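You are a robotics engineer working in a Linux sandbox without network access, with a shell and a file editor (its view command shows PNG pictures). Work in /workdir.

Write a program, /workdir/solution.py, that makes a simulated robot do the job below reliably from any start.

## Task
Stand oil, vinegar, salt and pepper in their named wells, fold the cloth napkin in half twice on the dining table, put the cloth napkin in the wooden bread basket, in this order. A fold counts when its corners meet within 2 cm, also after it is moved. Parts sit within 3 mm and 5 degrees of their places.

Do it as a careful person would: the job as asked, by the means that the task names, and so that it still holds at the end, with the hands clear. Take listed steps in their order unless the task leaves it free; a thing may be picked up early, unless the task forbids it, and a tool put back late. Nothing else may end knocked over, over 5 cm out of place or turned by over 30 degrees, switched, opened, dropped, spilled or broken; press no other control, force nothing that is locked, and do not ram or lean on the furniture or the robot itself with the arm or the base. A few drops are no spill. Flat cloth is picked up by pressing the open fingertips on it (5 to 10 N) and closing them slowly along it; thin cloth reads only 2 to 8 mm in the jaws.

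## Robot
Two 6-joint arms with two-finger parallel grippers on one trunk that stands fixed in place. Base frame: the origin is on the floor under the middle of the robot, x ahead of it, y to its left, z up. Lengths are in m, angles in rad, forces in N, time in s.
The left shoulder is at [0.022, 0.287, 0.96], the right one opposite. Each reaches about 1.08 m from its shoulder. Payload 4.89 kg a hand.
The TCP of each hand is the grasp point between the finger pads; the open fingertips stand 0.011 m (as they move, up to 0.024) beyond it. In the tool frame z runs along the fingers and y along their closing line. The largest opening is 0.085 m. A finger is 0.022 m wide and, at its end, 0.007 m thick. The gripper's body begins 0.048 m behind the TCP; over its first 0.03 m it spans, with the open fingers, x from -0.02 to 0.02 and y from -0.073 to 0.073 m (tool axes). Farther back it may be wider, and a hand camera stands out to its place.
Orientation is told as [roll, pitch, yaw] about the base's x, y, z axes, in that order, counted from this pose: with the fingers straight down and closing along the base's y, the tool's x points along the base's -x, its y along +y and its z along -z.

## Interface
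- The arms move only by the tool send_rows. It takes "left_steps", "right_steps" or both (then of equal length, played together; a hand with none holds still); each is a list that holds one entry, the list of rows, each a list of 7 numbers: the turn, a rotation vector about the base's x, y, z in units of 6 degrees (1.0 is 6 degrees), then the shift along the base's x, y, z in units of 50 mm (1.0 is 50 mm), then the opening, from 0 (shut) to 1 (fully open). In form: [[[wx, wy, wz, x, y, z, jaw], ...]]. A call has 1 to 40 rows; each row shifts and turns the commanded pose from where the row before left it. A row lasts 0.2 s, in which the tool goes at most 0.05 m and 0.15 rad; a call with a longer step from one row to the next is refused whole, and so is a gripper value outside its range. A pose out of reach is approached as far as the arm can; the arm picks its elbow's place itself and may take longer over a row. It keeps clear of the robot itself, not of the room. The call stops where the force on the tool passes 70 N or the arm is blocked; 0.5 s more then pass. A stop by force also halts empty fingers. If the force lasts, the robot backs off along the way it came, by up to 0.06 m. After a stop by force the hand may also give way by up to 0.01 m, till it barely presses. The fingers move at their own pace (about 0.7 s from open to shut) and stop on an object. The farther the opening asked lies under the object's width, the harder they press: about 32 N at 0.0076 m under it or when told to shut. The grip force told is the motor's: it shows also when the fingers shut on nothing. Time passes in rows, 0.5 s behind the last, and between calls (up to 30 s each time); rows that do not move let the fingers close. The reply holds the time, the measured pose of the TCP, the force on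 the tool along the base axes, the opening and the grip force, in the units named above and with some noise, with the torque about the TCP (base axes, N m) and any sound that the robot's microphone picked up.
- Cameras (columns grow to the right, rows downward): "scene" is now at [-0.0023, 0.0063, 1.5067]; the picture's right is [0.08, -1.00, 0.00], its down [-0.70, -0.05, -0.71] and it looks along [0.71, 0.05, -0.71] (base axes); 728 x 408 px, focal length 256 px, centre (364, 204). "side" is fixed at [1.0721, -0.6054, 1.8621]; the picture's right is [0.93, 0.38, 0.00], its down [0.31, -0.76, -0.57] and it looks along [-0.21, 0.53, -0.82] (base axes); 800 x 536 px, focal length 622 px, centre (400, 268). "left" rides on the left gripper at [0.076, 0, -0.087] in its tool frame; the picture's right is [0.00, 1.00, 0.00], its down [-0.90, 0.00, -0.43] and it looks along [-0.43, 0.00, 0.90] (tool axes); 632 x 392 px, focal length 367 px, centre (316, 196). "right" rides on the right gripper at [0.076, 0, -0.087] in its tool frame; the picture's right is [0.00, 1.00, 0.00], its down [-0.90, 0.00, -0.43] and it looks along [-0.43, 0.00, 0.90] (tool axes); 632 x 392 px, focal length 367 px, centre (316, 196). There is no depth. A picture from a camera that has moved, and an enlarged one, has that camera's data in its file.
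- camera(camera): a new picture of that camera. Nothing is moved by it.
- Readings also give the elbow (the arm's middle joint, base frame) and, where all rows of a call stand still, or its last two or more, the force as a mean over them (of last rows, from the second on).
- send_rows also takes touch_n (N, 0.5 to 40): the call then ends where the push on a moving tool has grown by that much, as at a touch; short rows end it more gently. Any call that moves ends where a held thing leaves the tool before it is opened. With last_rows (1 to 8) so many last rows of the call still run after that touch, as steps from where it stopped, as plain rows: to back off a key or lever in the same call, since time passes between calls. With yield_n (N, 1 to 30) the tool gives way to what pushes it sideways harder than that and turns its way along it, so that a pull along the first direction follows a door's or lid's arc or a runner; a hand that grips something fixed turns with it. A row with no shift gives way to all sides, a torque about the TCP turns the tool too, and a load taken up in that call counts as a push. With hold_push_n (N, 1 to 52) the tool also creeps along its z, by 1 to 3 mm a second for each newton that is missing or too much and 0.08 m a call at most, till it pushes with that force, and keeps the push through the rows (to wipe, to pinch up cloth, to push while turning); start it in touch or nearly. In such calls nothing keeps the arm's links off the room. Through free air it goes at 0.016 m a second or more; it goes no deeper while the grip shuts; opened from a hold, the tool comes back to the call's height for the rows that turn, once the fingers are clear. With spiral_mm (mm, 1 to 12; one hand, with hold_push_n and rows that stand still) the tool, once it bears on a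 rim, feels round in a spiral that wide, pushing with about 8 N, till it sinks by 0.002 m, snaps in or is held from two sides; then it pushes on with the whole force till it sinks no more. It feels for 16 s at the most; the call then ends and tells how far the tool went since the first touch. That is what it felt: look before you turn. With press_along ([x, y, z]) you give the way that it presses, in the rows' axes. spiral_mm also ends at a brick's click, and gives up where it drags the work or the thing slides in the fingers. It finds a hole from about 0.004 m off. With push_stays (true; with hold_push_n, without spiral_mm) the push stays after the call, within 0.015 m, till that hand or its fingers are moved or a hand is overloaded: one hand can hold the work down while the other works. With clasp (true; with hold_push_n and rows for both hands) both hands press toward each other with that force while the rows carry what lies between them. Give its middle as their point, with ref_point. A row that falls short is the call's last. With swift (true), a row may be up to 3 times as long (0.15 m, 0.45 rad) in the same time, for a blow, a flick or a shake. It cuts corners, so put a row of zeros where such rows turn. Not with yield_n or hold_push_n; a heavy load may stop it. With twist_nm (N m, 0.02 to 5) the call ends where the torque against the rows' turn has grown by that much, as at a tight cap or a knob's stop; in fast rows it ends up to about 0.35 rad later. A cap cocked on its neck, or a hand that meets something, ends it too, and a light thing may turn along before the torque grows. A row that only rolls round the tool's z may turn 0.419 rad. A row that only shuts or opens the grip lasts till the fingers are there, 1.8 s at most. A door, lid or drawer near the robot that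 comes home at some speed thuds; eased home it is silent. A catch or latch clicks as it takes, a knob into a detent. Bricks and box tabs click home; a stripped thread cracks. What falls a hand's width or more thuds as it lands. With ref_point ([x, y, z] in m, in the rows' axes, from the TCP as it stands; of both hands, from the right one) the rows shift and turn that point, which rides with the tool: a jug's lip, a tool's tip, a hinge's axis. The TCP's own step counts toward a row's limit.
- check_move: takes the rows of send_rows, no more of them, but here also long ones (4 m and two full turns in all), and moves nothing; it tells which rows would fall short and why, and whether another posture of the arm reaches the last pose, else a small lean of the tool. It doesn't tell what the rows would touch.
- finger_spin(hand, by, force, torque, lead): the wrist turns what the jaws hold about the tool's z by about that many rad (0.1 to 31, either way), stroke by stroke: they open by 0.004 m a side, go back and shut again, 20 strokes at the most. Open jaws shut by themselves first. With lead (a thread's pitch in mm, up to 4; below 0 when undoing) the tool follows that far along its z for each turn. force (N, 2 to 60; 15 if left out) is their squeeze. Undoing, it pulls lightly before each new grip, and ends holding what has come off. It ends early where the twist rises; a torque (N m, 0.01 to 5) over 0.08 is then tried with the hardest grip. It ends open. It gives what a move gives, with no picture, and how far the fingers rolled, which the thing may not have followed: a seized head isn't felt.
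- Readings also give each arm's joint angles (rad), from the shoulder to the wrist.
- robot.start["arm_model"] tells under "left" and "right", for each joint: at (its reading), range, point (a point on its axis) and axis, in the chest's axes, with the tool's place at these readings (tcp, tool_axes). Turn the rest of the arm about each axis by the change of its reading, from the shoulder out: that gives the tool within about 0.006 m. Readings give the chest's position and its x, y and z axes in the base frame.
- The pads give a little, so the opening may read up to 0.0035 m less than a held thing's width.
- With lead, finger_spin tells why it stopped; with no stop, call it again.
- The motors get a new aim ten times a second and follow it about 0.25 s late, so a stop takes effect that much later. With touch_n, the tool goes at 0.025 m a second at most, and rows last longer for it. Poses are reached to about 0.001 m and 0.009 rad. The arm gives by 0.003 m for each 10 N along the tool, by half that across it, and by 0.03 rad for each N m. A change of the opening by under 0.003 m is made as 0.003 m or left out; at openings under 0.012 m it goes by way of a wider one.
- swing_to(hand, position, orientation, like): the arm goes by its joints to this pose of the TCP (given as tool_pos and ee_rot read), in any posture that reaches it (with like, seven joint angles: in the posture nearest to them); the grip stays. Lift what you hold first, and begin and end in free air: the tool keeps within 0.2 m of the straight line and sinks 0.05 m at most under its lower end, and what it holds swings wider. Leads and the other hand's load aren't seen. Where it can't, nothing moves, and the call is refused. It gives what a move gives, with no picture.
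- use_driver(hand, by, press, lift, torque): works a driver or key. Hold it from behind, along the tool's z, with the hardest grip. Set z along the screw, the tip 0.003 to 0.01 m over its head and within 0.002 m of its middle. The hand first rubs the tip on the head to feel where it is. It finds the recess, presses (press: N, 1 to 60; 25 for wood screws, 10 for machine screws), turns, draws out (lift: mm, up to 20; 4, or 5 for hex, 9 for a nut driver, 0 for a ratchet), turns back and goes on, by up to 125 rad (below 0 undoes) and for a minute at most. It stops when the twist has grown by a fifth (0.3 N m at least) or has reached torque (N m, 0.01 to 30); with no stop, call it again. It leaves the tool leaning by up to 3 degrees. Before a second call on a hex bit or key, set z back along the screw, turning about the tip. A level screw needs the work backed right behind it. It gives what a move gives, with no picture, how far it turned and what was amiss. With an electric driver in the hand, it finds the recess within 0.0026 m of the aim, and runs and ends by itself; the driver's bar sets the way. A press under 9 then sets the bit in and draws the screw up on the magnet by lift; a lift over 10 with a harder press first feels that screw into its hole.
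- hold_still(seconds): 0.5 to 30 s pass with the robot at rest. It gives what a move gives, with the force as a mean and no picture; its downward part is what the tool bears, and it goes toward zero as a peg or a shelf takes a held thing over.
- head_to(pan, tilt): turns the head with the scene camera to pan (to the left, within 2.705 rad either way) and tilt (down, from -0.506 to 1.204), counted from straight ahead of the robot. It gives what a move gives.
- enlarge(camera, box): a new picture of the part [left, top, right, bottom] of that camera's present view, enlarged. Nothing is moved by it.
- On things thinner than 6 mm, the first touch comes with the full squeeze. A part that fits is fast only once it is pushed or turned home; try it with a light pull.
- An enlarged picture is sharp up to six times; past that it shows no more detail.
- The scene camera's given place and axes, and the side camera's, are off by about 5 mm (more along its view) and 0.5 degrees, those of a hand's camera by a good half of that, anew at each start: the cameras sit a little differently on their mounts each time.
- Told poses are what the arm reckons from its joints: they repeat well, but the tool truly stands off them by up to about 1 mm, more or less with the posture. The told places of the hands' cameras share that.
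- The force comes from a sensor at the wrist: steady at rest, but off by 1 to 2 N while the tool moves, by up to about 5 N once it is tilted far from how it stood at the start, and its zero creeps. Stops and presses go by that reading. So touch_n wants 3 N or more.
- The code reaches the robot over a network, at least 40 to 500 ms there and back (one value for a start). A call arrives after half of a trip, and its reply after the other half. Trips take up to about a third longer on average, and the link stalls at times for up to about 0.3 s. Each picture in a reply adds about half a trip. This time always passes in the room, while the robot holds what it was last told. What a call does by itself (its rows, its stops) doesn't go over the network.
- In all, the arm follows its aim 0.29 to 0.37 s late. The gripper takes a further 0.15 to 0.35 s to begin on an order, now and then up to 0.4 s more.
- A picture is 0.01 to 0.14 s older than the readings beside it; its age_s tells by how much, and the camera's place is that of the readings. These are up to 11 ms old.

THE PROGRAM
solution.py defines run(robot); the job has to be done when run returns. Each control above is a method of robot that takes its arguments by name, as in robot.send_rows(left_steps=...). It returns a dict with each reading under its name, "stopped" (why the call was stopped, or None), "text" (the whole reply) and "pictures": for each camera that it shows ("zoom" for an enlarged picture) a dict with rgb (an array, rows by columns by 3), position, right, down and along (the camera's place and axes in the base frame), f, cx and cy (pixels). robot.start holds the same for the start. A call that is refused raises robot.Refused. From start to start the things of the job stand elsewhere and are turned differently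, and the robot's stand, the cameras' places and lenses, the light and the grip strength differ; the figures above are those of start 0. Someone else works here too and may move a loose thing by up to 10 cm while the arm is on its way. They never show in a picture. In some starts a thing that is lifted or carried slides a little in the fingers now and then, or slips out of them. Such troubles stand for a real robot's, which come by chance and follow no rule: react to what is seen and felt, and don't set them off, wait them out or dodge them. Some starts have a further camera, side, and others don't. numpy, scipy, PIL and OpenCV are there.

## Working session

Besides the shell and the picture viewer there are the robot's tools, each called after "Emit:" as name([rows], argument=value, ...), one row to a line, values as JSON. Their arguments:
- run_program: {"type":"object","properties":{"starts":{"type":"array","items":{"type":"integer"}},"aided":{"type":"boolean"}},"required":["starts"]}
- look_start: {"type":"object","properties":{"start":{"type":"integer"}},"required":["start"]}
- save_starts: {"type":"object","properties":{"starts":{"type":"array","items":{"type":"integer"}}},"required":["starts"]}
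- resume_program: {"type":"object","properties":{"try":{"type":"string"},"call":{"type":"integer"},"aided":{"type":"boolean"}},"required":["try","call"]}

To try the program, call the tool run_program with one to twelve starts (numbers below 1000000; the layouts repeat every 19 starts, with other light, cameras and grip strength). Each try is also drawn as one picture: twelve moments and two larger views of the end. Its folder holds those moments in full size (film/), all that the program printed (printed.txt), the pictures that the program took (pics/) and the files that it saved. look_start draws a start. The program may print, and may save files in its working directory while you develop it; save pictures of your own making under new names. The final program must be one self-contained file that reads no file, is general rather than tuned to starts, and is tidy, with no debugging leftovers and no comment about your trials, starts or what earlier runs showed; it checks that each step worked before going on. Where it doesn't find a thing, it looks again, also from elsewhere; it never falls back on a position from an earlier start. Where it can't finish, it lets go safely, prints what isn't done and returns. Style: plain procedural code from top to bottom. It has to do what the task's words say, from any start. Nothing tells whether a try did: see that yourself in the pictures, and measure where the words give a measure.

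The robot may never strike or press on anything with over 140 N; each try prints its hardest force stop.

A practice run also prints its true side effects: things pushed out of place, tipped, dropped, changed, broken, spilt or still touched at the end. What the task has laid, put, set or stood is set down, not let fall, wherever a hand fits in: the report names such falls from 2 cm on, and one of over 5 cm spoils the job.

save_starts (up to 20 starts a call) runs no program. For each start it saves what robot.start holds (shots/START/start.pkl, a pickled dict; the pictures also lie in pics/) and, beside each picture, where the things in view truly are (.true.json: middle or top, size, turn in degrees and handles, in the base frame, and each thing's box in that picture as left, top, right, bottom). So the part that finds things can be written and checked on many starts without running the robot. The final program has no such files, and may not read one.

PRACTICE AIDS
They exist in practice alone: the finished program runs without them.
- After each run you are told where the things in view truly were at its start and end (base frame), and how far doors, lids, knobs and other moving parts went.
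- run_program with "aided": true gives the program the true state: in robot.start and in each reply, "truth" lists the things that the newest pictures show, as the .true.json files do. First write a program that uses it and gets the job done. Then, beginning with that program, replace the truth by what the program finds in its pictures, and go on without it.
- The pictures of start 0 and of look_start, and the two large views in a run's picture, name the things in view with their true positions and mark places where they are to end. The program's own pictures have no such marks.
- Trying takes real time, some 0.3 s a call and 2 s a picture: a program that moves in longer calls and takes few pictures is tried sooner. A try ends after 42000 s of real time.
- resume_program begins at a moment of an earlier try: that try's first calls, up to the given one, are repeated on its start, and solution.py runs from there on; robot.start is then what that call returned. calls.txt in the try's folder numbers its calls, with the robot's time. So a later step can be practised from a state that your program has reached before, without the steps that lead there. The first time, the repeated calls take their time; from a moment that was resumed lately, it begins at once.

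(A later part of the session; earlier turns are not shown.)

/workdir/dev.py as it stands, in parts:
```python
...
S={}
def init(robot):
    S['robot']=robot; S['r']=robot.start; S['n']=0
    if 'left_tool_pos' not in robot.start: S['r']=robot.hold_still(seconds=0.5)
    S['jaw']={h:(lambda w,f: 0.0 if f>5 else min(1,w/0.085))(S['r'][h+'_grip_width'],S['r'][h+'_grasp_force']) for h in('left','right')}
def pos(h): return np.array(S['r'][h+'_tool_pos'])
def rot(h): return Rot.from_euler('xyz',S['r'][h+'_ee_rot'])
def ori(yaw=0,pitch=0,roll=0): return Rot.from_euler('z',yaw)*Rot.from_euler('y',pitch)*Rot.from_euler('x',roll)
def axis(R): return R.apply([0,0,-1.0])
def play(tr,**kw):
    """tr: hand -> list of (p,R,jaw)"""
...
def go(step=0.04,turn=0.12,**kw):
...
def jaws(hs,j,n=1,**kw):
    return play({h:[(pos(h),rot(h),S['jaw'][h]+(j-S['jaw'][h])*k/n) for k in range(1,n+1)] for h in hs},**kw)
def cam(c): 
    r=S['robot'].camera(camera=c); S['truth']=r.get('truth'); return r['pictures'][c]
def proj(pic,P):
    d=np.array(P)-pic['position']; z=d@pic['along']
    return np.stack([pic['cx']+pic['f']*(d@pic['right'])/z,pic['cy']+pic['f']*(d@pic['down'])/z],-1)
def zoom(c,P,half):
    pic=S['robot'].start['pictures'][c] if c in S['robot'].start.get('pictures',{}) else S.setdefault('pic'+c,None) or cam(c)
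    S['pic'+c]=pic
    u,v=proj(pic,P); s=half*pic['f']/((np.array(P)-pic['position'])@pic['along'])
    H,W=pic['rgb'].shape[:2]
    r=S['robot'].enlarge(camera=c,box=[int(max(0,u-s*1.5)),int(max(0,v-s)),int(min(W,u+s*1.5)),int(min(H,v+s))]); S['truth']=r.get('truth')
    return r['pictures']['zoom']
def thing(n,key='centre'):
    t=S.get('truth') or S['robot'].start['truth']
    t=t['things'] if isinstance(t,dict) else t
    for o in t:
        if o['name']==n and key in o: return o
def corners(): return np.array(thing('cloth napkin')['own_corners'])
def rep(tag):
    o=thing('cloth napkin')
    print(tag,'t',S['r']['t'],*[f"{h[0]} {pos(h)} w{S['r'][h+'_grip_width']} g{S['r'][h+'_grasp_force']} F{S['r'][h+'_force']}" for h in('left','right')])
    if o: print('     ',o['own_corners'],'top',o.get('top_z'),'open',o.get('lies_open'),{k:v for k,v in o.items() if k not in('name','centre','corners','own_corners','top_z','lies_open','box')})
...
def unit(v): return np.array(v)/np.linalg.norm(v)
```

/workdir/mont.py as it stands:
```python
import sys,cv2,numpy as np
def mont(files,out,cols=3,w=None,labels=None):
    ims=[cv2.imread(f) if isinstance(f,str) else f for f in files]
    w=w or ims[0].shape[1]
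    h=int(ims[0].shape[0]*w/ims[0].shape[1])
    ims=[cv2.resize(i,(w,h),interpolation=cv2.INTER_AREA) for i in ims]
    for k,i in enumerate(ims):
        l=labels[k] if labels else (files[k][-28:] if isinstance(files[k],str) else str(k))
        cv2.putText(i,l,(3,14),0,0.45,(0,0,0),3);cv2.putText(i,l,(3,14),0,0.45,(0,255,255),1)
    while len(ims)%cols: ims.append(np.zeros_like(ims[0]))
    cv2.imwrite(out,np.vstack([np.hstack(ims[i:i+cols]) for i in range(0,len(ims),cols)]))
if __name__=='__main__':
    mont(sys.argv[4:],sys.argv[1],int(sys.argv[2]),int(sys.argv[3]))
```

View /workdir/my/a.png

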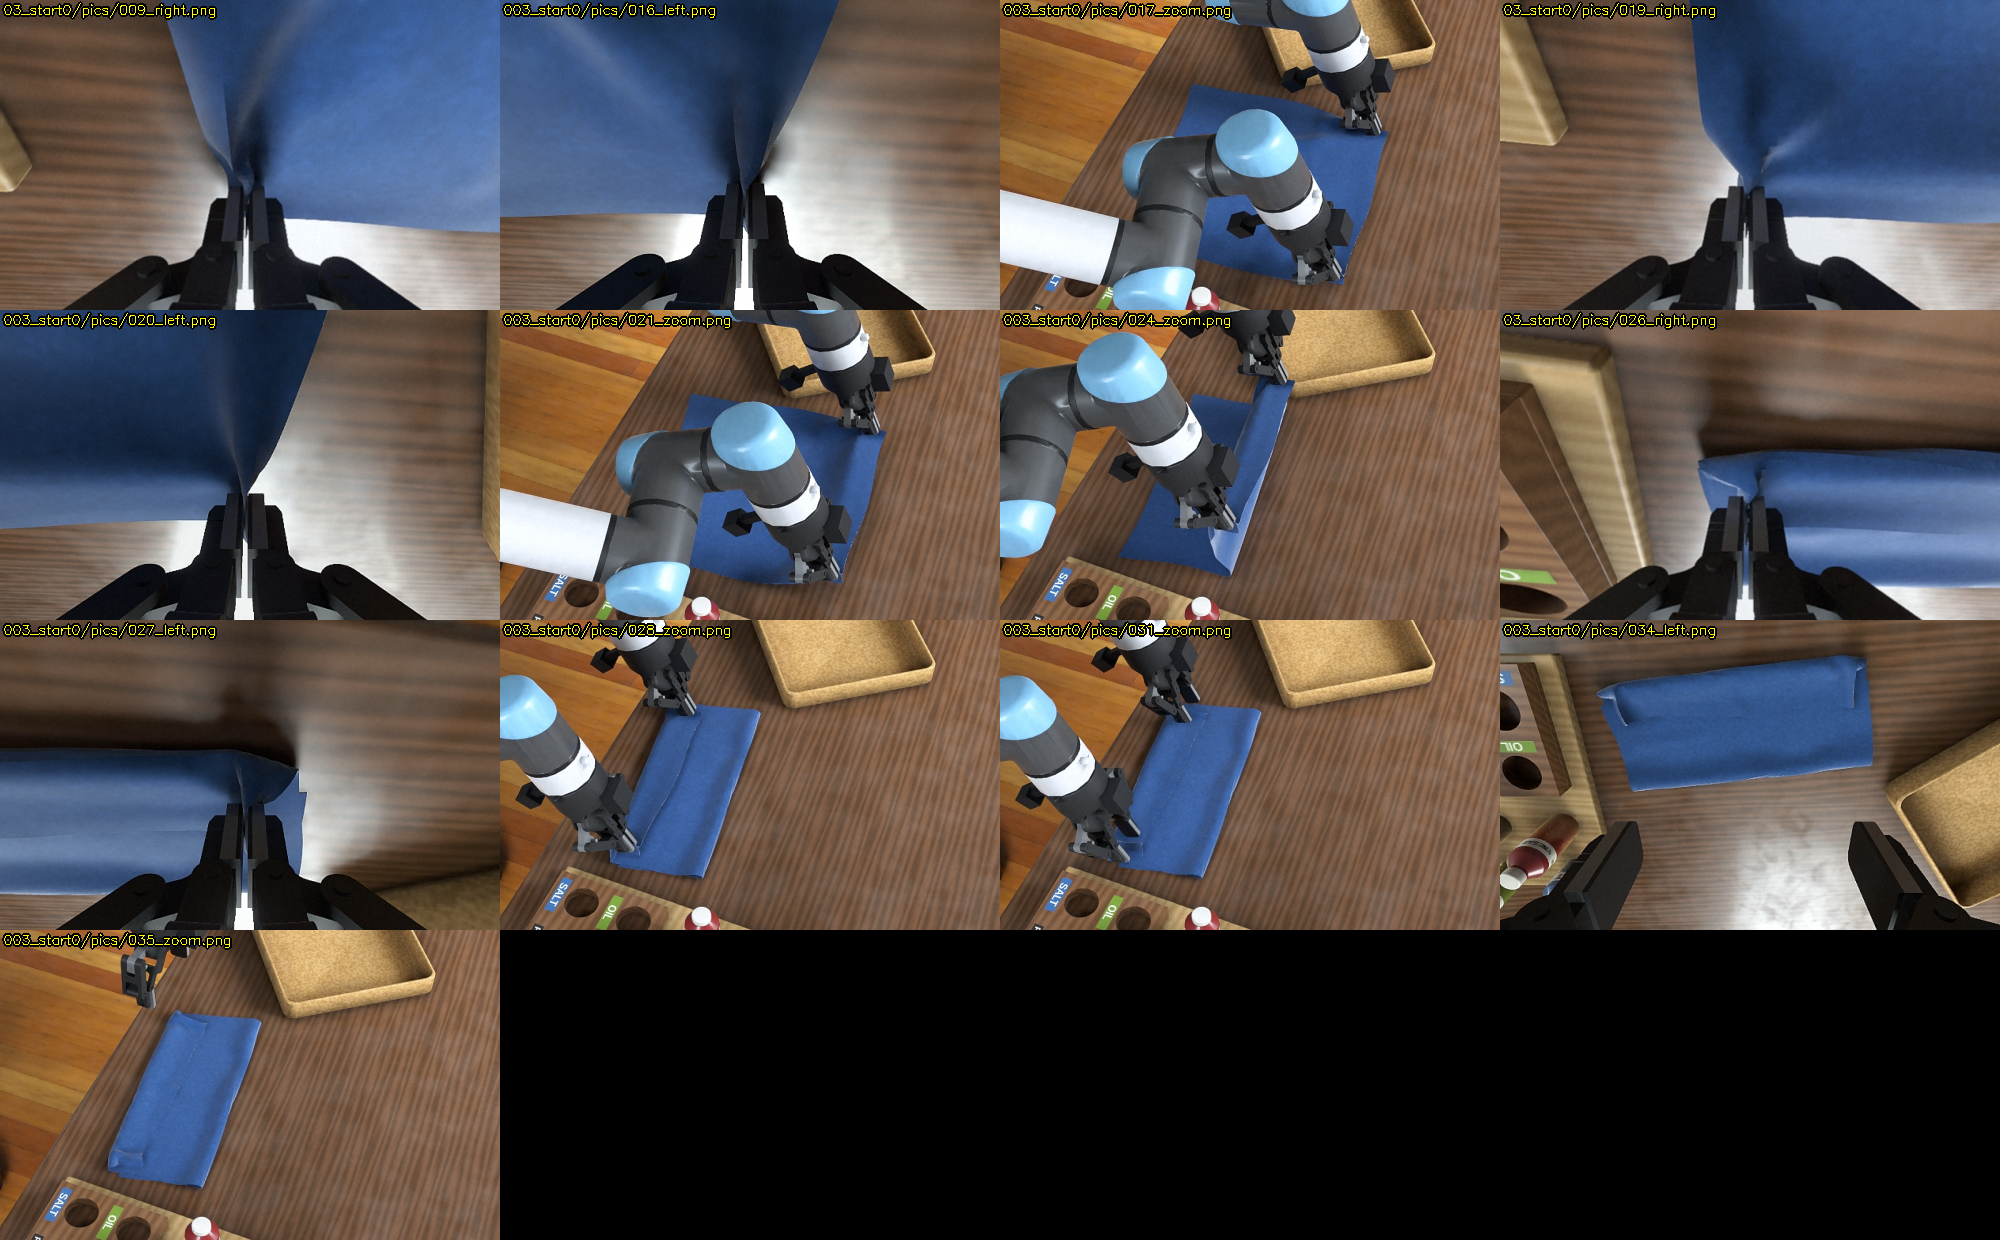

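```bash
cd /workdir; cat runs/003_start0/calls.txt | tr '\n' ';'; ls -la --time-style=full-iso runs/003_start0/pics/*.png | awk '{print $7,$9}' | cut -c1-8,19- | tr '\n' ' '; python3 -c "
import cv2,numpy as np
a=cv2.imread('runs/003_start0/pics/034_left.png')[20:200,110:500]
b=cv2.imread('runs/003_start0/pics/019_right.png')[150:330,120:510]
cv2.imwrite('my/a.png',cv2.resize(np.vstack([a,b]),None,fx=2.5,fy=2.5,interpolation=cv2.INTER_CUBIC))"; ps aux --sort=-%cpu | head -5 | cut -c1-150
```

```text
1 3.0 s send_rows;2 6.3 s send_rows;3 7.9 s send_rows;4 9.0 s send_rows;5 10.6 s send_rows;6 15.0 s send_rows;7 15.1 s camera;8 16.9 s send_rows;9 18.8 s send_rows;10 20.4 s send_rows;11 28.8 s send_rows;12 29.0 s camera;13 29.2 s enlarge;14 30.9 s send_rows;15 31.1 s camera;16 31.3 s camera;17 31.6 s enlarge;18 34.5 s send_rows;19 34.7 s enlarge;20 37.6 s send_rows;21 37.8 s camera;22 38.0 s camera;23 38.2 s enlarge;24 41.4 s send_rows;25 41.6 s enlarge;26 43.4 s send_rows;27 45.6 s send_rows;28 45.8 s camera;29 46.0 s enlarge;00:00:00 runs/003_start0/pics/000_left.png 00:00:00 runs/003_start0/pics/000_right.png 00:00:00 runs/003_start0/pics/000_scene.png 00:00:00 runs/003_start0/pics/000_side.png 00:00:00 runs/003_start0/pics/009_right.png 00:00:00 runs/003_start0/pics/016_left.png 00:00:00 runs/003_start0/pics/017_zoom.png 00:00:00 runs/003_start0/pics/019_right.png 00:00:00 runs/003_start0/pics/020_left.png 00:00:00 runs/003_start0/pics/021_zoom.png 00:00:00 runs/003_start0/pics/024_zoom.png 00:00:00 runs/003_start0/pics/026_right.png 00:00:00 runs/003_start0/pics/027_left.png 00:00:00 runs/003_start0/pics/028_zoom.png 00:00:00 runs/003_start0/pics/031_zoom.png 00:00:00 runs/003_start0/pics/034_left.png 00:00:00 runs/003_start0/pics/035_zoom.png USER       PID %CPU %MEM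    VSZ   RSS TTY      STAT START   TIME COMMAND
root         1  0.2  0.3  64676 12652 ?        S<Ll 16:30   0:03 /process_api --firecracker-init --addr 0.0.0.0:2024 --max-ws-buffer-size 32768 --bloc
root      1089  0.1  0.0      0     0 ?        I    16:53   0:00 [kdamond.0]
root        25  0.0  0.0      0     0 ?        I    16:30   0:00 [kworker/1:0-virtio_vsock]
```

View /workdir/my/a.png

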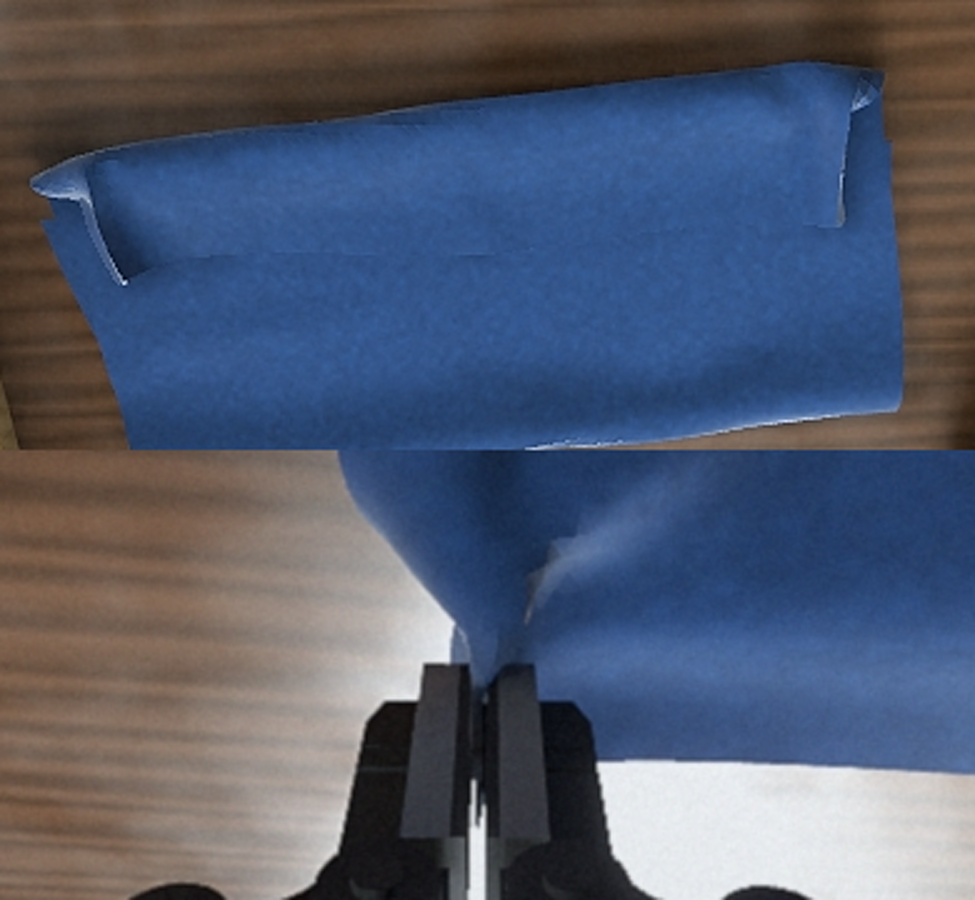

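```bash
cd /workdir; cat >> dev.py <<'E'
import os,re
def startno(): return int(re.search(r'start(\d+)',os.getcwd()).group(1))
T0=time.time()
def wall(): return round(time.time()-T0)
def pinch2(tg,w=0.03,push=7,n=4,z=0.75,pre=True):
    """tg: hand -> (xy,R)"""
    tp={h:np.array([xy[0],xy[1],z])-axis(R)*0.024 for h,(xy,R) in tg.items()}
    j=w/0.085
    if pre: go(**{h:(tp[h]+[0,0,0.05],tg[h][1],j) for h in tg})
    go(step=0.02,**{h:(tp[h]+[0,0,0.004+0.011*abs(tg[h][1].apply([1,0,0])[2])],tg[h][1],j) for h in tg})
    play({h:[(pos(h),rot(h),j)]*5+[(pos(h),rot(h),j*(1-k/n)) for k in range(1,n+1)] for h in tg},hold_push_n=push)
    for h in tg: print('  shut',h,S['r']['t'],wall(),pos(h),S['r'][h+'_force'],S['r'][h+'_grip_width'],S['r'][h+'_grasp_force'])
E
cat > solution.py <<'E'
import sys; sys.path.insert(0,'/workdir')
from dev import *
def run(robot):
    init(robot); V=startno(); print('wall',time.strftime('%X'))
    c=corners(); NR,FR,FL,NL=c
    u=unit(FR+FL-NR-NL); v=np.array([-u[1],u[0],0]); yaw=np.arctan2(u[1],u[0])
    Z=lambda: zoom('side',(0.82,0.05,0.79),0.2)
    w=0.03
    if V==0:   # far->near, closing along the edge, gripped at the very edge
        w=0.024
        R={h:ori(yaw,-0.35) for h in('left','right')}; R1={h:ori(yaw,-0.6) for h in R}
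        g={'right':FR+u*0.005+v*0.016,'left':FL+u*0.005-v*0.016}; d=-u; L=0.285
    if V==7:   # near->far, closing across the edge
        R={'right':ori(yaw+np.pi/2),'left':ori(yaw-np.pi/2)}; R1={h:Rot.from_rotvec(-0.35*v)*R[h] for h in R}
        g={'right':NR+u*0.012+v*0.012,'left':NL+u*0.012-v*0.012}; d=u; L=0.285
    if V==8:   # near->far, closing along the diagonal
        R={'right':ori(yaw-np.pi/4),'left':ori(yaw+np.pi/4)}; R1={h:Rot.from_rotvec(-0.35*v)*R[h] for h in R}
        g={'right':NR+u*0.009+v*0.009,'left':NL+u*0.009-v*0.009}; d=u; L=0.285
    if V==10:   # near->far, closing across the edge, small opening
        w=0.018
        R={'right':ori(yaw+np.pi/2),'left':ori(yaw-np.pi/2)}; R1={h:Rot.from_rotvec(-0.35*v)*R[h] for h in R}
        g={'right':NR+u*0.004+v*0.010,'left':NL+u*0.004-v*0.010}; d=u; L=0.29
    go(**{h:([g[h][0]-0.03,g[h][1],0.95],R[h],0.0) for h in g})
    print('empty',wall(),[(S['r'][h+'_grip_width'],S['r'][h+'_grasp_force']) for h in g])
    pinch2({h:(g[h],R[h]) for h in g},w=w)
    go(step=0.012,**{h:(pos(h)+[0,0,0.03]+d*0.008,R[h],0) for h in g})
    cam('right'); cam('left'); rep('lifted')
    p0={h:pos(h) for h in g}
    def arc(ts): return {h:[(p0[h]+d*(L-0.008)*(1-np.cos(t))/2+[0,0,0.085*np.sin(t)-0.018*t/np.pi],Rot.from_rotvec((R1[h]*R[h].inv()).as_rotvec()*t/np.pi)*R[h],0) for t in ts] for h in p0}
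    play(arc(np.linspace(0,np.pi,17)[1:])); cam('right'); cam('left'); Z(); rep('end')
    jaws(['left','right'],0.35,1)
    go(step=0.03,right=(pos('right')+[-0.02,0,0.1],rot('right'),None),left=(pos('left')+[-0.02,0,0.1],rot('left'),None))
    go(right=((0.6,-0.3,1.05),ori(),1),left=((0.75,0.05,1.0),ori(),1))
    cam('left'); Z(); rep('done')
    print('wall',wall())
E
```

```text
(no output)
```

Emit:
run_program(starts=[0,7,8,10], aided=true)

```text
start 0: the program ran to its end; ended at 26 s after 16 calls; force stops 0; side effects: none; picture: runs/004_start0/film.png
truly, at the start (base frame, m): oil cruet middle [0.925, -0.285, 0.816], turned 0.0 degrees; vinegar cruet middle [0.85, -0.195, 0.816], turned 0.0 degrees; salt cellar middle [0.925, -0.195, 0.803], turned 0.0 degrees; pepper pot middle [0.85, -0.285, 0.803], turned 0.0 degrees; cloth napkin middle [0.821, 0.051, 0.751], its own corners [[0.686, -0.125, 0.751], [0.985, -0.085, 0.751], [0.952, 0.217, 0.751], [0.651, 0.177, 0.751]], 100% lying open; dining table top [1.0, 0.05, 0.75], turned 0.0 degrees; wooden bread basket top [0.824, 0.378, 0.754], turned -54.0 degrees; cruet stand middle [0.72, -0.24, 0.779], turned -90.0 degrees; wooden bread basket middle [0.824, 0.378, 0.77], turned -54.0 degrees
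truly, at the end (base frame, m): oil cruet middle [0.925, -0.285, 0.816], turned 0.0 degrees; vinegar cruet middle [0.85, -0.195, 0.816], turned 0.0 degrees; salt cellar middle [0.925, -0.195, 0.803], turned 0.0 degrees; pepper pot middle [0.85, -0.285, 0.803], turned 0.0 degrees; cloth napkin middle [0.737, 0.037, 0.753], its own corners [[0.689, -0.125, 0.751], [0.715, -0.106, 0.755], [0.684, 0.171, 0.753], [0.662, 0.177, 0.751]], 47% lying open; dining table top [1.0, 0.05, 0.75], turned 0.0 degrees; wooden bread basket top [0.824, 0.378, 0.754], turned -54.0 degrees; cruet stand middle [0.72, -0.24, 0.779], turned -90.0 degrees; cruet board middle [0.8, -0.24, 0.758], turned -90.0 degrees; wooden bread basket middle [0.824, 0.378, 0.77], turned -54.0 degrees
truly, parts that move: green mailer right front ear turns from 90 (shut) to 0 (open) degrees: -0 at the start, -0 to -0 on the way, -0 at the end; green mailer front wall turns from 90 (shut) to 0 (open) degrees: 0 at the start, 0 to 0 on the way, 0 at the end; green mailer left front ear turns from 90 (shut) to 0 (open) degrees: -0 at the start, -0 to -0 on the way, -0 at the end
wall 16:57:12
empty 12 [(0.0, 26.0), (0.0, 24.9)]
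  shut right 12.4 88 [ 0.9818 -0.066   0.7777] [-0.8, 4.1, 7.1] 0.0017 31.9
  shut left 12.4 88 [0.9547 0.1993 0.7768] [-1.1, -3.4, 7.7] 0.0012 32.1
lifted t 13.8 l [0.9463 0.1979 0.8019] w0.0012 g32.0 F[0.6, -5.2, -0.8] r [ 0.9738 -0.0672  0.8021] w0.0017 g31.8 F[-1.1, 5.4, -0.9]
      [[0.69, -0.125, 0.751], [0.977, -0.071, 0.768], [0.948, 0.206, 0.774], [0.66, 0.177, 0.751]] top 0.783 open 0.97 {}
end t 18.3 l [0.6719 0.1611 0.7843] w0.0012 g31.6 F[-0.3, -4.7, 0.4] r [ 0.6994 -0.1044  0.7847] w0.0017 g31.8 F[-0.7, 5.3, 0.4]
      [[0.689, -0.125, 0.751], [0.711, -0.108, 0.754], [0.68, 0.17, 0.759], [0.662, 0.177, 0.751]] top 0.766 open 0.47 {}
done t 25.6 l [0.7496 0.0499 1.0005] w0.0853 g0.1 F[0.0, 0.8, -0.6] r [ 0.5997 -0.2997  1.0502] w0.0853 g0.0 F[0.0, -0.3, -0.3]
      [[0.689, -0.125, 0.751], [0.715, -0.106, 0.755], [0.684, 0.171, 0.753], [0.662, 0.177, 0.751]] top 0.768 open 0.47 {}
wall 241

start 7: the program ran to its end; ended at 28 s after 16 calls; force stops 0; side effects: none; picture: runs/004_start7/film.png
truly, at the start (base frame, m): oil cruet middle [0.925, -0.285, 0.816], turned 0.0 degrees; vinegar cruet middle [0.85, -0.195, 0.816], turned 0.0 degrees; salt cellar middle [0.925, -0.195, 0.803], turned 0.0 degrees; pepper pot middle [0.85, -0.285, 0.803], turned 0.0 degrees; cloth napkin middle [0.821, 0.051, 0.751], its own corners [[0.686, -0.125, 0.751], [0.985, -0.085, 0.751], [0.952, 0.217, 0.751], [0.651, 0.177, 0.751]], 100% lying open; dining table top [1.0, 0.05, 0.75], turned 0.0 degrees; wooden bread basket top [0.778, 0.388, 0.754], turned -64.0 degrees; cruet stand middle [0.72, -0.24, 0.779], turned -90.0 degrees; cruet board middle [0.8, -0.24, 0.758], turned -90.0 degrees
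truly, at the end (base frame, m): oil cruet middle [0.925, -0.285, 0.816], turned 0.0 degrees; vinegar cruet middle [0.85, -0.195, 0.816], turned 0.0 degrees; salt cellar middle [0.925, -0.195, 0.803], turned 0.0 degrees; pepper pot middle [0.85, -0.285, 0.803], turned 0.0 degrees; cloth napkin middle [0.91, 0.064, 0.752], its own corners [[1.024, -0.077, 0.759], [0.972, -0.088, 0.751], [0.942, 0.215, 0.751], [0.964, 0.216, 0.767]], 57% lying open; dining table top [1.0, 0.05, 0.75], turned 0.0 degrees; wooden bread basket top [0.778, 0.388, 0.754], turned -64.0 degrees; cruet stand middle [0.72, -0.24, 0.779], turned -90.0 degrees; cruet board middle [0.8, -0.24, 0.758], turned -90.0 degrees; wooden bread basket middle [0.778, 0.388, 0.77], turned -64.0 degrees
truly, parts that move: green mailer right front ear turns from 90 (shut) to 0 (open) degrees: -0 at the start, -0 to -0 on the way, -0 at the end; green mailer front wall turns from 90 (shut) to 0 (open) degrees: 0 at the start, 0 to 0 on the way, 0 at the end; green mailer left front ear turns from 90 (shut) to 0 (open) degrees: -0 at the start, -0 to -0 on the way, -0 at the end
wall 16:57:11
empty 10 [(0.0, 28.1), (0.0, 25.0)]
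  shut right 14.7 135 [ 0.6975 -0.1107  0.7753] [0.5, 1.0, 5.4] 0.006 35.0
  shut left 14.7 135 [0.6657 0.1663 0.7749] [0.3, 0.7, 7.6] 0.0075 7.6
lifted t 16.0 l [0.6722 0.1677 0.8014] w0.0075 g6.6 F[-0.2, -0.3, -0.3] r [ 0.7043 -0.1101  0.8022] w0.006 g34.6 F[-0.5, -0.1, -1.5]
      [[0.704, -0.122, 0.777], [0.973, -0.087, 0.751], [0.941, 0.215, 0.751], [0.668, 0.178, 0.776]] top 0.787 open 0.96 {}
end t 20.2 l [0.9468 0.2043 0.7834] w0.0075 g6.2 F[-0.2, -0.5, 0.1] r [ 0.9788 -0.0726  0.7837] w0.006 g35.1 F[-0.9, -0.5, -0.4]
      [[0.987, -0.083, 0.759], [0.972, -0.088, 0.751], [0.942, 0.215, 0.751], [0.952, 0.216, 0.758]] top 0.77 open 0.49 {}
done t 27.3 l [0.7492 0.0496 0.9998] w0.0852 g0.0 F[0.0, 0.0, -0.1] r [ 0.6001 -0.2994  1.05  ] w0.0852 g0.1 F[0.0, -0.1, -0.1]
      [[1.024, -0.077, 0.759], [0.972, -0.088, 0.751], [0.942, 0.215, 0.751], [0.964, 0.216, 0.767]] top 0.767 open 0.57 {}
wall 241

start 8: the program ran to its end; ended at 22 s after 16 calls; force stops 0; side effects: none; picture: runs/004_start8/film.png
truly, at the start (base frame, m): oil cruet middle [0.925, -0.285, 0.816], turned 0.0 degrees; vinegar cruet middle [0.85, -0.195, 0.816], turned 0.0 degrees; salt cellar middle [0.925, -0.195, 0.803], turned 0.0 degrees; pepper pot middle [0.85, -0.285, 0.803], turned 0.0 degrees; cloth napkin middle [0.821, 0.051, 0.751], its own corners [[0.686, -0.125, 0.751], [0.985, -0.085, 0.751], [0.952, 0.217, 0.751], [0.651, 0.177, 0.751]], 100% lying open; dining table top [1.0, 0.05, 0.75], turned 0.0 degrees; wooden bread basket top [0.781, 0.388, 0.754], turned -119.0 degrees; cruet stand middle [0.72, -0.24, 0.779], turned -90.0 degrees; cruet board middle [0.8, -0.24, 0.758], turned -90.0 degrees
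truly, at the end (base frame, m): oil cruet middle [0.925, -0.285, 0.816], turned 0.0 degrees; vinegar cruet middle [0.85, -0.195, 0.816], turned 0.0 degrees; salt cellar middle [0.925, -0.195, 0.803], turned 0.0 degrees; pepper pot middle [0.85, -0.285, 0.803], turned 0.0 degrees; cloth napkin middle [0.91, 0.067, 0.753], its own corners [[0.967, -0.076, 0.757], [0.957, -0.091, 0.751], [0.95, 0.212, 0.751], [0.947, 0.205, 0.753]], 50% lying open; dining table top [1.0, 0.05, 0.75], turned 0.0 degrees; wooden bread basket top [0.781, 0.388, 0.754], turned -119.0 degrees; cruet stand middle [0.72, -0.24, 0.779], turned -90.0 degrees; cruet board middle [0.8, -0.24, 0.758], turned -90.0 degrees; wooden bread basket middle [0.781, 0.388, 0.77], turned -119.0 degrees
truly, parts that move: green mailer right front ear turns from 90 (shut) to 0 (open) degrees: -0 at the start, -0 to -0 on the way, -0 at the end; green mailer front wall turns from 90 (shut) to 0 (open) degrees: 0 at the start, 0 to 0 on the way, 0 at the end; green mailer left front ear turns from 90 (shut) to 0 (open) degrees: -0 at the start, -0 to -0 on the way, -0 at the end
wall 16:57:11
empty 7 [(0.0, 26.6), (0.0, 29.2)]
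  shut right 8.8 62 [ 0.6944 -0.1123  0.7746] [-0.1, 5.6, 7.2] 0.0013 23.2
  shut left 8.8 62 [0.6623 0.1675 0.7751] [2.8, -6.3, 7.1] 0.0016 28.1
lifted t 10.2 l [0.6683 0.169  0.8015] w0.0016 g28.4 F[0.3, -4.8, -0.3] r [ 0.7005 -0.1118  0.8005] w0.0013 g23.3 F[-1.0, 4.8, -0.7]
      [[0.701, -0.112, 0.778], [0.967, -0.091, 0.751], [0.942, 0.212, 0.751], [0.668, 0.169, 0.777]] top 0.788 open 0.97 {}
end t 14.4 l [0.943  0.2057 0.7839] w0.0016 g27.6 F[0.1, -3.3, -0.1] r [ 0.975  -0.0748  0.7827] w0.0013 g23.7 F[-0.1, 4.4, 0.7]
      [[0.983, -0.074, 0.761], [0.957, -0.092, 0.751], [0.95, 0.212, 0.751], [0.951, 0.207, 0.76]] top 0.773 open 0.49 {}
done t 21.9 l [0.7494 0.0503 0.9998] w0.0848 g0.0 F[0.2, -0.5, 0.0] r [ 0.6003 -0.2995  1.0504] w0.0851 g0.1 F[0.3, 0.5, -0.4]
      [[0.967, -0.076, 0.757], [0.957, -0.091, 0.751], [0.95, 0.212, 0.751], [0.947, 0.205, 0.753]] top 0.765 open 0.5 {}
wall 222

start 10: the program ran to its end; ended at 27 s after 16 calls; force stops 0; side effects: none; picture: runs/004_start10/film.png
truly, at the start (base frame, m): oil cruet middle [0.925, -0.285, 0.816], turned 0.0 degrees; vinegar cruet middle [0.85, -0.195, 0.816], turned 0.0 degrees; salt cellar middle [0.925, -0.195, 0.803], turned 0.0 degrees; pepper pot middle [0.85, -0.285, 0.803], turned 0.0 degrees; cloth napkin middle [0.821, 0.051, 0.751], its own corners [[0.686, -0.125, 0.751], [0.985, -0.085, 0.751], [0.952, 0.217, 0.751], [0.651, 0.177, 0.751]], 100% lying open; dining table top [1.0, 0.05, 0.75], turned 0.0 degrees; wooden bread basket top [0.746, 0.381, 0.754], turned -83.0 degrees; cruet stand middle [0.72, -0.24, 0.779], turned -90.0 degrees; cruet board middle [0.8, -0.24, 0.758], turned -90.0 degrees; wooden bread basket middle [0.746, 0.381,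 0.77], turned -83.0 degrees
truly, at the end (base frame, m): oil cruet middle [0.925, -0.285, 0.816], turned 0.0 degrees; vinegar cruet middle [0.85, -0.195, 0.816], turned 0.0 degrees; salt cellar middle [0.925, -0.195, 0.803], turned 0.0 degrees; pepper pot middle [0.85, -0.285, 0.803], turned 0.0 degrees; cloth napkin middle [0.815, 0.05, 0.75], its own corners [[0.681, -0.124, 0.751], [0.979, -0.087, 0.751], [0.946, 0.215, 0.751], [0.646, 0.176, 0.751]], 100% lying open; dining table top [1.0, 0.05, 0.75], turned 0.0 degrees; wooden bread basket top [0.746, 0.381, 0.754], turned -83.0 degrees; cruet stand middle [0.72, -0.24, 0.779], turned -90.0 degrees; cruet board middle [0.8, -0.24, 0.758], turned -90.0 degrees; wooden bread basket middle [0.746, 0.381, 0.77], turned -83.0 degrees
truly, parts that move: green mailer right front ear turns from 90 (shut) to 0 (open) degrees: -0 at the start, -0 to -0 on the way, -0 at the end; green mailer front wall turns from 90 (shut) to 0 (open) degrees: 0 at the start, 0 to 0 on the way, 0 at the end; green mailer left front ear turns from 90 (shut) to 0 (open) degrees: -0 at the start, -0 to -0 on the way, -0 at the end
wall 16:57:12
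empty 13 [(0.0, 23.7), (0.0, 24.1)]
  shut right 11.0 81 [ 0.6889 -0.1149  0.7753] [-0.1, -0.3, 6.6] 0.0 24.2
  shut left 11.0 81 [0.6566 0.1676 0.7749] [-1.9, 0.8, 8.0] 0.0 24.1
lifted t 12.5 l [0.6636 0.1697 0.8021] w0.0 g23.8 F[0.3, 0.5, 0.2] r [ 0.6962 -0.1141  0.8028] w0.0 g24.4 F[-1.0, -0.2, 0.3]
      [[0.681, -0.124, 0.751], [0.979, -0.087, 0.751], [0.946, 0.215, 0.751], [0.646, 0.176, 0.751]] top 0.752 open 1.0 {}
end t 17.4 l [0.9439 0.2067 0.7842] w0.0 g23.9 F[-0.4, 0.8, 1.2] r [ 0.9764 -0.0766  0.7848] w0.0 g24.1 F[-2.6, 0.0, 1.0]
      [[0.681, -0.124, 0.751], [0.979, -0.087, 0.751], [0.946, 0.215, 0.751], [0.646, 0.176, 0.751]] top 0.752 open 1.0 {}
done t 26.3 l [0.7494 0.0496 0.9995] w0.0853 g0.2 F[0.4, 0.0, 0.9] r [ 0.5992 -0.2998  1.0493] w0.0853 g0.0 F[-0.3, -0.1, 0.0]
      [[0.681, -0.124, 0.751], [0.979, -0.087, 0.751], [0.946, 0.215, 0.751], [0.646, 0.176, 0.751]] top 0.752 open 1.0 {}
wall 164
```

```bash
cd /workdir; ls runs; python3 mont.py my/a.png 7 290 $(ls runs/00[4-7]*/pics/*.png | grep -v /000_)
```

```text
002_start0
003_start0
004_start0
004_start10
004_start7
004_start8
```

View /workdir/my/a.png

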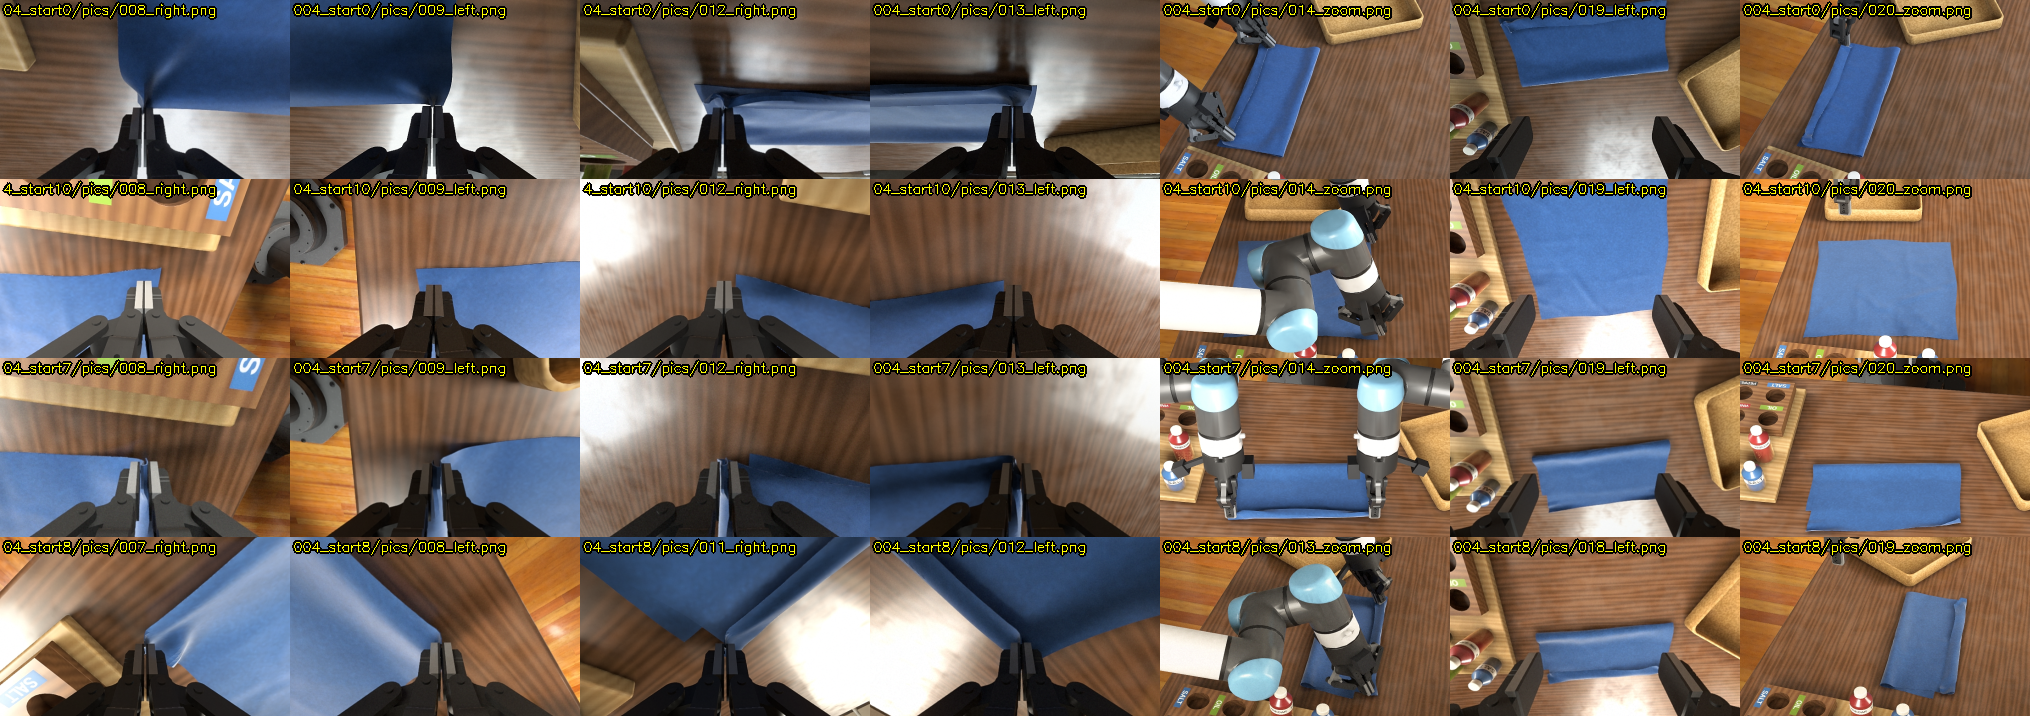

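```bash
cd /workdir; python3 -c "
import cv2,numpy as np
d='runs/004_start7/pics/'
a=cv2.imread(d+'008_right.png')[170:392,166:466]
b=cv2.imread(d+'009_left.png')[170:392,166:466]
c=cv2.imread(d+'019_left.png')[150:372,166:486]
e=cv2.imread(d+'014_zoom.png')
print(e.shape)
t=cv2.resize(np.hstack([a,b,c]),None,fx=1.8,fy=1.8,interpolation=cv2.INTER_CUBIC)
f=cv2.imread(d+'020_zoom.png')
u=np.hstack([e[200:480],f[200:480]]); u=cv2.resize(u,(t.shape[1],int(u.shape[0]*t.shape[1]/u.shape[1])))
cv2.imwrite('my/a.png',np.vstack([t,u]))"; cat runs/004_start7/calls.txt | tr '\n' ';'
```

```text
(536, 800, 3)
1 3.7 s send_rows;2 5.3 s send_rows;3 6.6 s send_rows;4 14.7 s send_rows;5 16.0 s send_rows;6 16.1 s camera;7 16.2 s camera;8 20.2 s send_rows;9 20.2 s camera;10 20.4 s camera;11 20.5 s enlarge;12 22.1 s send_rows;13 23.6 s send_rows;14 27.3 s send_rows;15 27.4 s camera;16 27.5 s enlarge;
```

View /workdir/my/a.png

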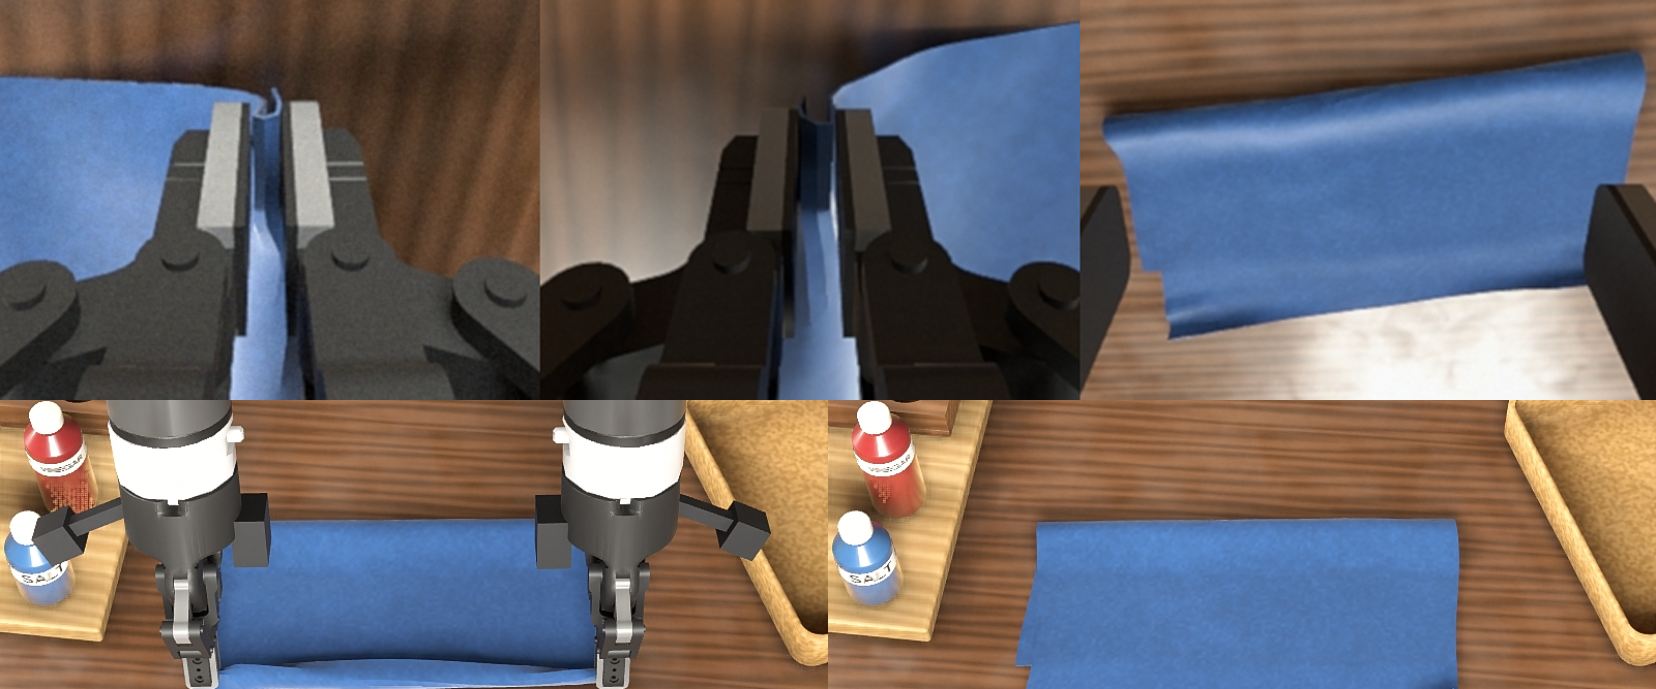

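```bash
cd /workdir; cat >> dev.py <<'E'
import builtins
def print(*a):
    with open('log.txt','a') as f: builtins.print(*a,file=f)
UP=np.array([0,0,1.0])
def ortho(pic,z,c,half,res=0.001):
    g=np.arange(-half,half,res); X,Y=np.meshgrid(c[0]-g,c[1]-g,indexing='ij')
    P=np.stack([X,Y,np.full_like(X,z)],-1); uv=(proj(pic,P)-0.5).astype('f4')
    return cv2.remap(np.ascontiguousarray(pic['rgb']),uv[...,0],uv[...,1],cv2.INTER_LINEAR),P
def outline(pic,c,z=0.752,half=0.3):
    im,P=ortho(pic,z,c,half); f=cv2.GaussianBlur(im.astype('f4'),(0,0),1)
    m=((f[...,2]-f[...,0])/(f[...,2]+f[...,0]+20)>0.16).astype('u1')
    m=cv2.morphologyEx(m,cv2.MORPH_OPEN,np.ones((3,3)))
    k=max(cv2.findContours(m,cv2.RETR_EXTERNAL,cv2.CHAIN_APPROX_NONE)[0],key=cv2.contourArea)[:,0]
    return P[k[:,1],k[:,0]]
def gaps(tag):
    c=corners()[:,:2]; d=lambda i,j: np.round((c[i]-c[j])*1000).astype(int)
    print('GAP',tag,'NR-FR',d(0,1),'NL-FL',d(3,2),'FL-FR',d(2,1),'NL-NR',d(3,0),'top',thing('cloth napkin')['top_z'],'max',round(1000*max(np.linalg.norm(a-b) for a in c for b in c)))
def top(tag,c,h='left'):
    go(**{h:((c[0]-0.06,c[1],1.0),ori(),1)})
    pic=cam(h); gaps(tag)
    im,P=ortho(pic,0.753,c,0.19)
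    for k,q in enumerate(corners()):
        cv2.circle(im,(int((c[1]+0.19-q[1])*1000),int((c[0]+0.19-q[0])*1000)),2,[(255,0,0),(0,255,0),(255,255,0),(255,0,255)][k],-1)
    cv2.imwrite(f'top_{tag}.png',im[...,::-1]); return pic
E
cat > solution.py <<'E'
import sys; sys.path.insert(0,'/workdir')
from dev import *
PAR={0:(0.030,0.003,'A',0.036,0.004,0.045),7:(0.030,0.003,'B',0.045,0.004,0.045),8:(0.036,0.003,'A',0.045,0.004,0.055),10:(0.036,0.003,'B',0.036,-0.004,0.045),
     11:(0.030,-0.004,'A',0.045,-0.005,0.055),13:(0.030,-0.004,'B',0.055,0.006,0.04),14:(0.042,0.008,'B',0.045,0.004,0.06),17:(0.036,0.010,'B',0.055,-0.005,0.05)}
def release(hs,d,mode,layers):
    if mode=='A':
        play({h:[(pos(h)+d*0.01*k,rot(h),0.235*k) for k in (1,2,3)]+[(pos(h)+d*0.03,rot(h),0.7)] for h in hs})
    else:
        play({h:[(pos(h)+d*0.005*k+UP*0.001*min(k,2),rot(h),0.1*k) for k in range(1,6)]+[(pos(h)+d*(0.025+0.01*k)+UP*0.002,rot(h),0.5) for k in range(1,6)] for h in hs})
    go(step=0.03,**{h:(pos(h)+UP*0.09,rot(h),None) for h in hs})
def fold(hs,d,ends,l,zend):
    p0={h:pos(h) for h in hs}
    ts=np.linspace(0,np.pi,15)[1:]
    play({h:[(p0[h]+(np.array([*ends[h][:2],zend])-p0[h])*(1-np.cos(t))/2+UP*0.8*l*np.sin(t),rot(h),0) for t in ts] for h in hs})
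def run(robot):
    init(robot); V=startno(); w1,gap1,mode,w2,gap2,w3=PAR[V]; print(PAR[V])
    c=corners(); NR,FR,FL,NL=c; bk=thing('wooden bread basket','yaw')
    u=unit(FR+FL-NR-NL); v=np.array([-u[1],u[0],0]); yaw=np.arctan2(u[1],u[0])
    Z=lambda: zoom('side',(0.75,0.08,0.79),0.22)
    R={'right':ori(yaw-np.pi/2),'left':ori(yaw+np.pi/2)}; H=list(R)
    g={'right':NR+u*(w1/2-gap1)+v*0.012,'left':NL+u*(w1/2-gap1)-v*0.012}; h1=w1-gap1
    go(**{h:([g[h][0]-0.03,g[h][1],0.95],R[h],w1/0.085) for h in g})
    pinch2({h:(g[h],R[h]) for h in g},w=w1)
    play({h:[(pos(h)+UP*0.008,R[h],0)]+[(pos(h)+UP*0.012-u*0.105*k/6,R[h],0) for k in range(1,7)] for h in H})
    Z(); rep('dragged'); NR,FR,FL,NL=corners()
    ends={'right':FR-u*(h1+0.005)+v*0.012,'left':FL-u*(h1+0.005)-v*0.012}
    fold(H,u,ends,0.15-h1,0.779); cam('right'); cam('left'); rep('end1')
    release(H,u,mode,2)
    go(right=((0.6,-0.35,1.05),ori(),1),left=((0.7,0.05,1.0),ori(),1))
    mid=np.array([0.77,0.045,0.75]); pic=top('1',mid); rep('fold1')
    def edge(pic,d):
        P=outline(pic,mid); e=np.array([-d[1],d[0],0]); s=P@e; m=(s.max()+s.min())/2
        near=P[abs(s-m)<0.012]; return near[np.argmax(near@d)],near[np.argmin(near@d)]
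    a,b=edge(pic,v); print('edges',a,b)
    h2=w2-gap2; Rl=ori(yaw)
    pinch2({'left':(a-v*(w2/2-gap2),Rl)},w=w2); cam('left')
    fold(['left'],-v,{'left':b+v*(h2+0.005)},0.15-h2,0.782); cam('left'); Z(); rep('end2')
    release(['left'],-v,mode,4)
    pic=top('2',mid); rep('fold2')
    a,b=edge(pic,v); print('edges',a,b); h3=w3-0.004; l=np.linalg.norm(a-b)
    pinch2({'left':(a-v*(w3/2-0.004),Rl)},w=w3); cam('left')
    B=np.array(bk.get('centre',bk.get('top'))); B[2]=0.754; by=(np.radians(bk['yaw'])+np.pi/4)%(np.pi/2)-np.pi/4
    d=np.array([-np.sin(by),np.cos(by),0]); Rb=ori(by)
    go(step=0.025,left=(pos('left')+UP*0.18,Rl,0)); Z(); rep('lifted')
    go(step=0.03,left=(B-d*0.075+UP*(0.024+0.175),Rb,0))
    p0=B-d*0.075+UP*(0.024+l-h3+0.01); p1=B+d*(l/2-h3)+UP*0.032
    play({'left':[(pos('left')*0.5+p0*0.5,Rb,0)]+[(p0+(p1-p0)*k/10,Rb,0) for k in range(11)]}); Z(); rep('laid')
    jaws(['left'],0.7,1); go(step=0.03,left=(pos('left')+UP*0.1,Rb,None))
    top('3',B); Z(); rep('final'); print('wall',wall())
E
```

```text
(no output)
```

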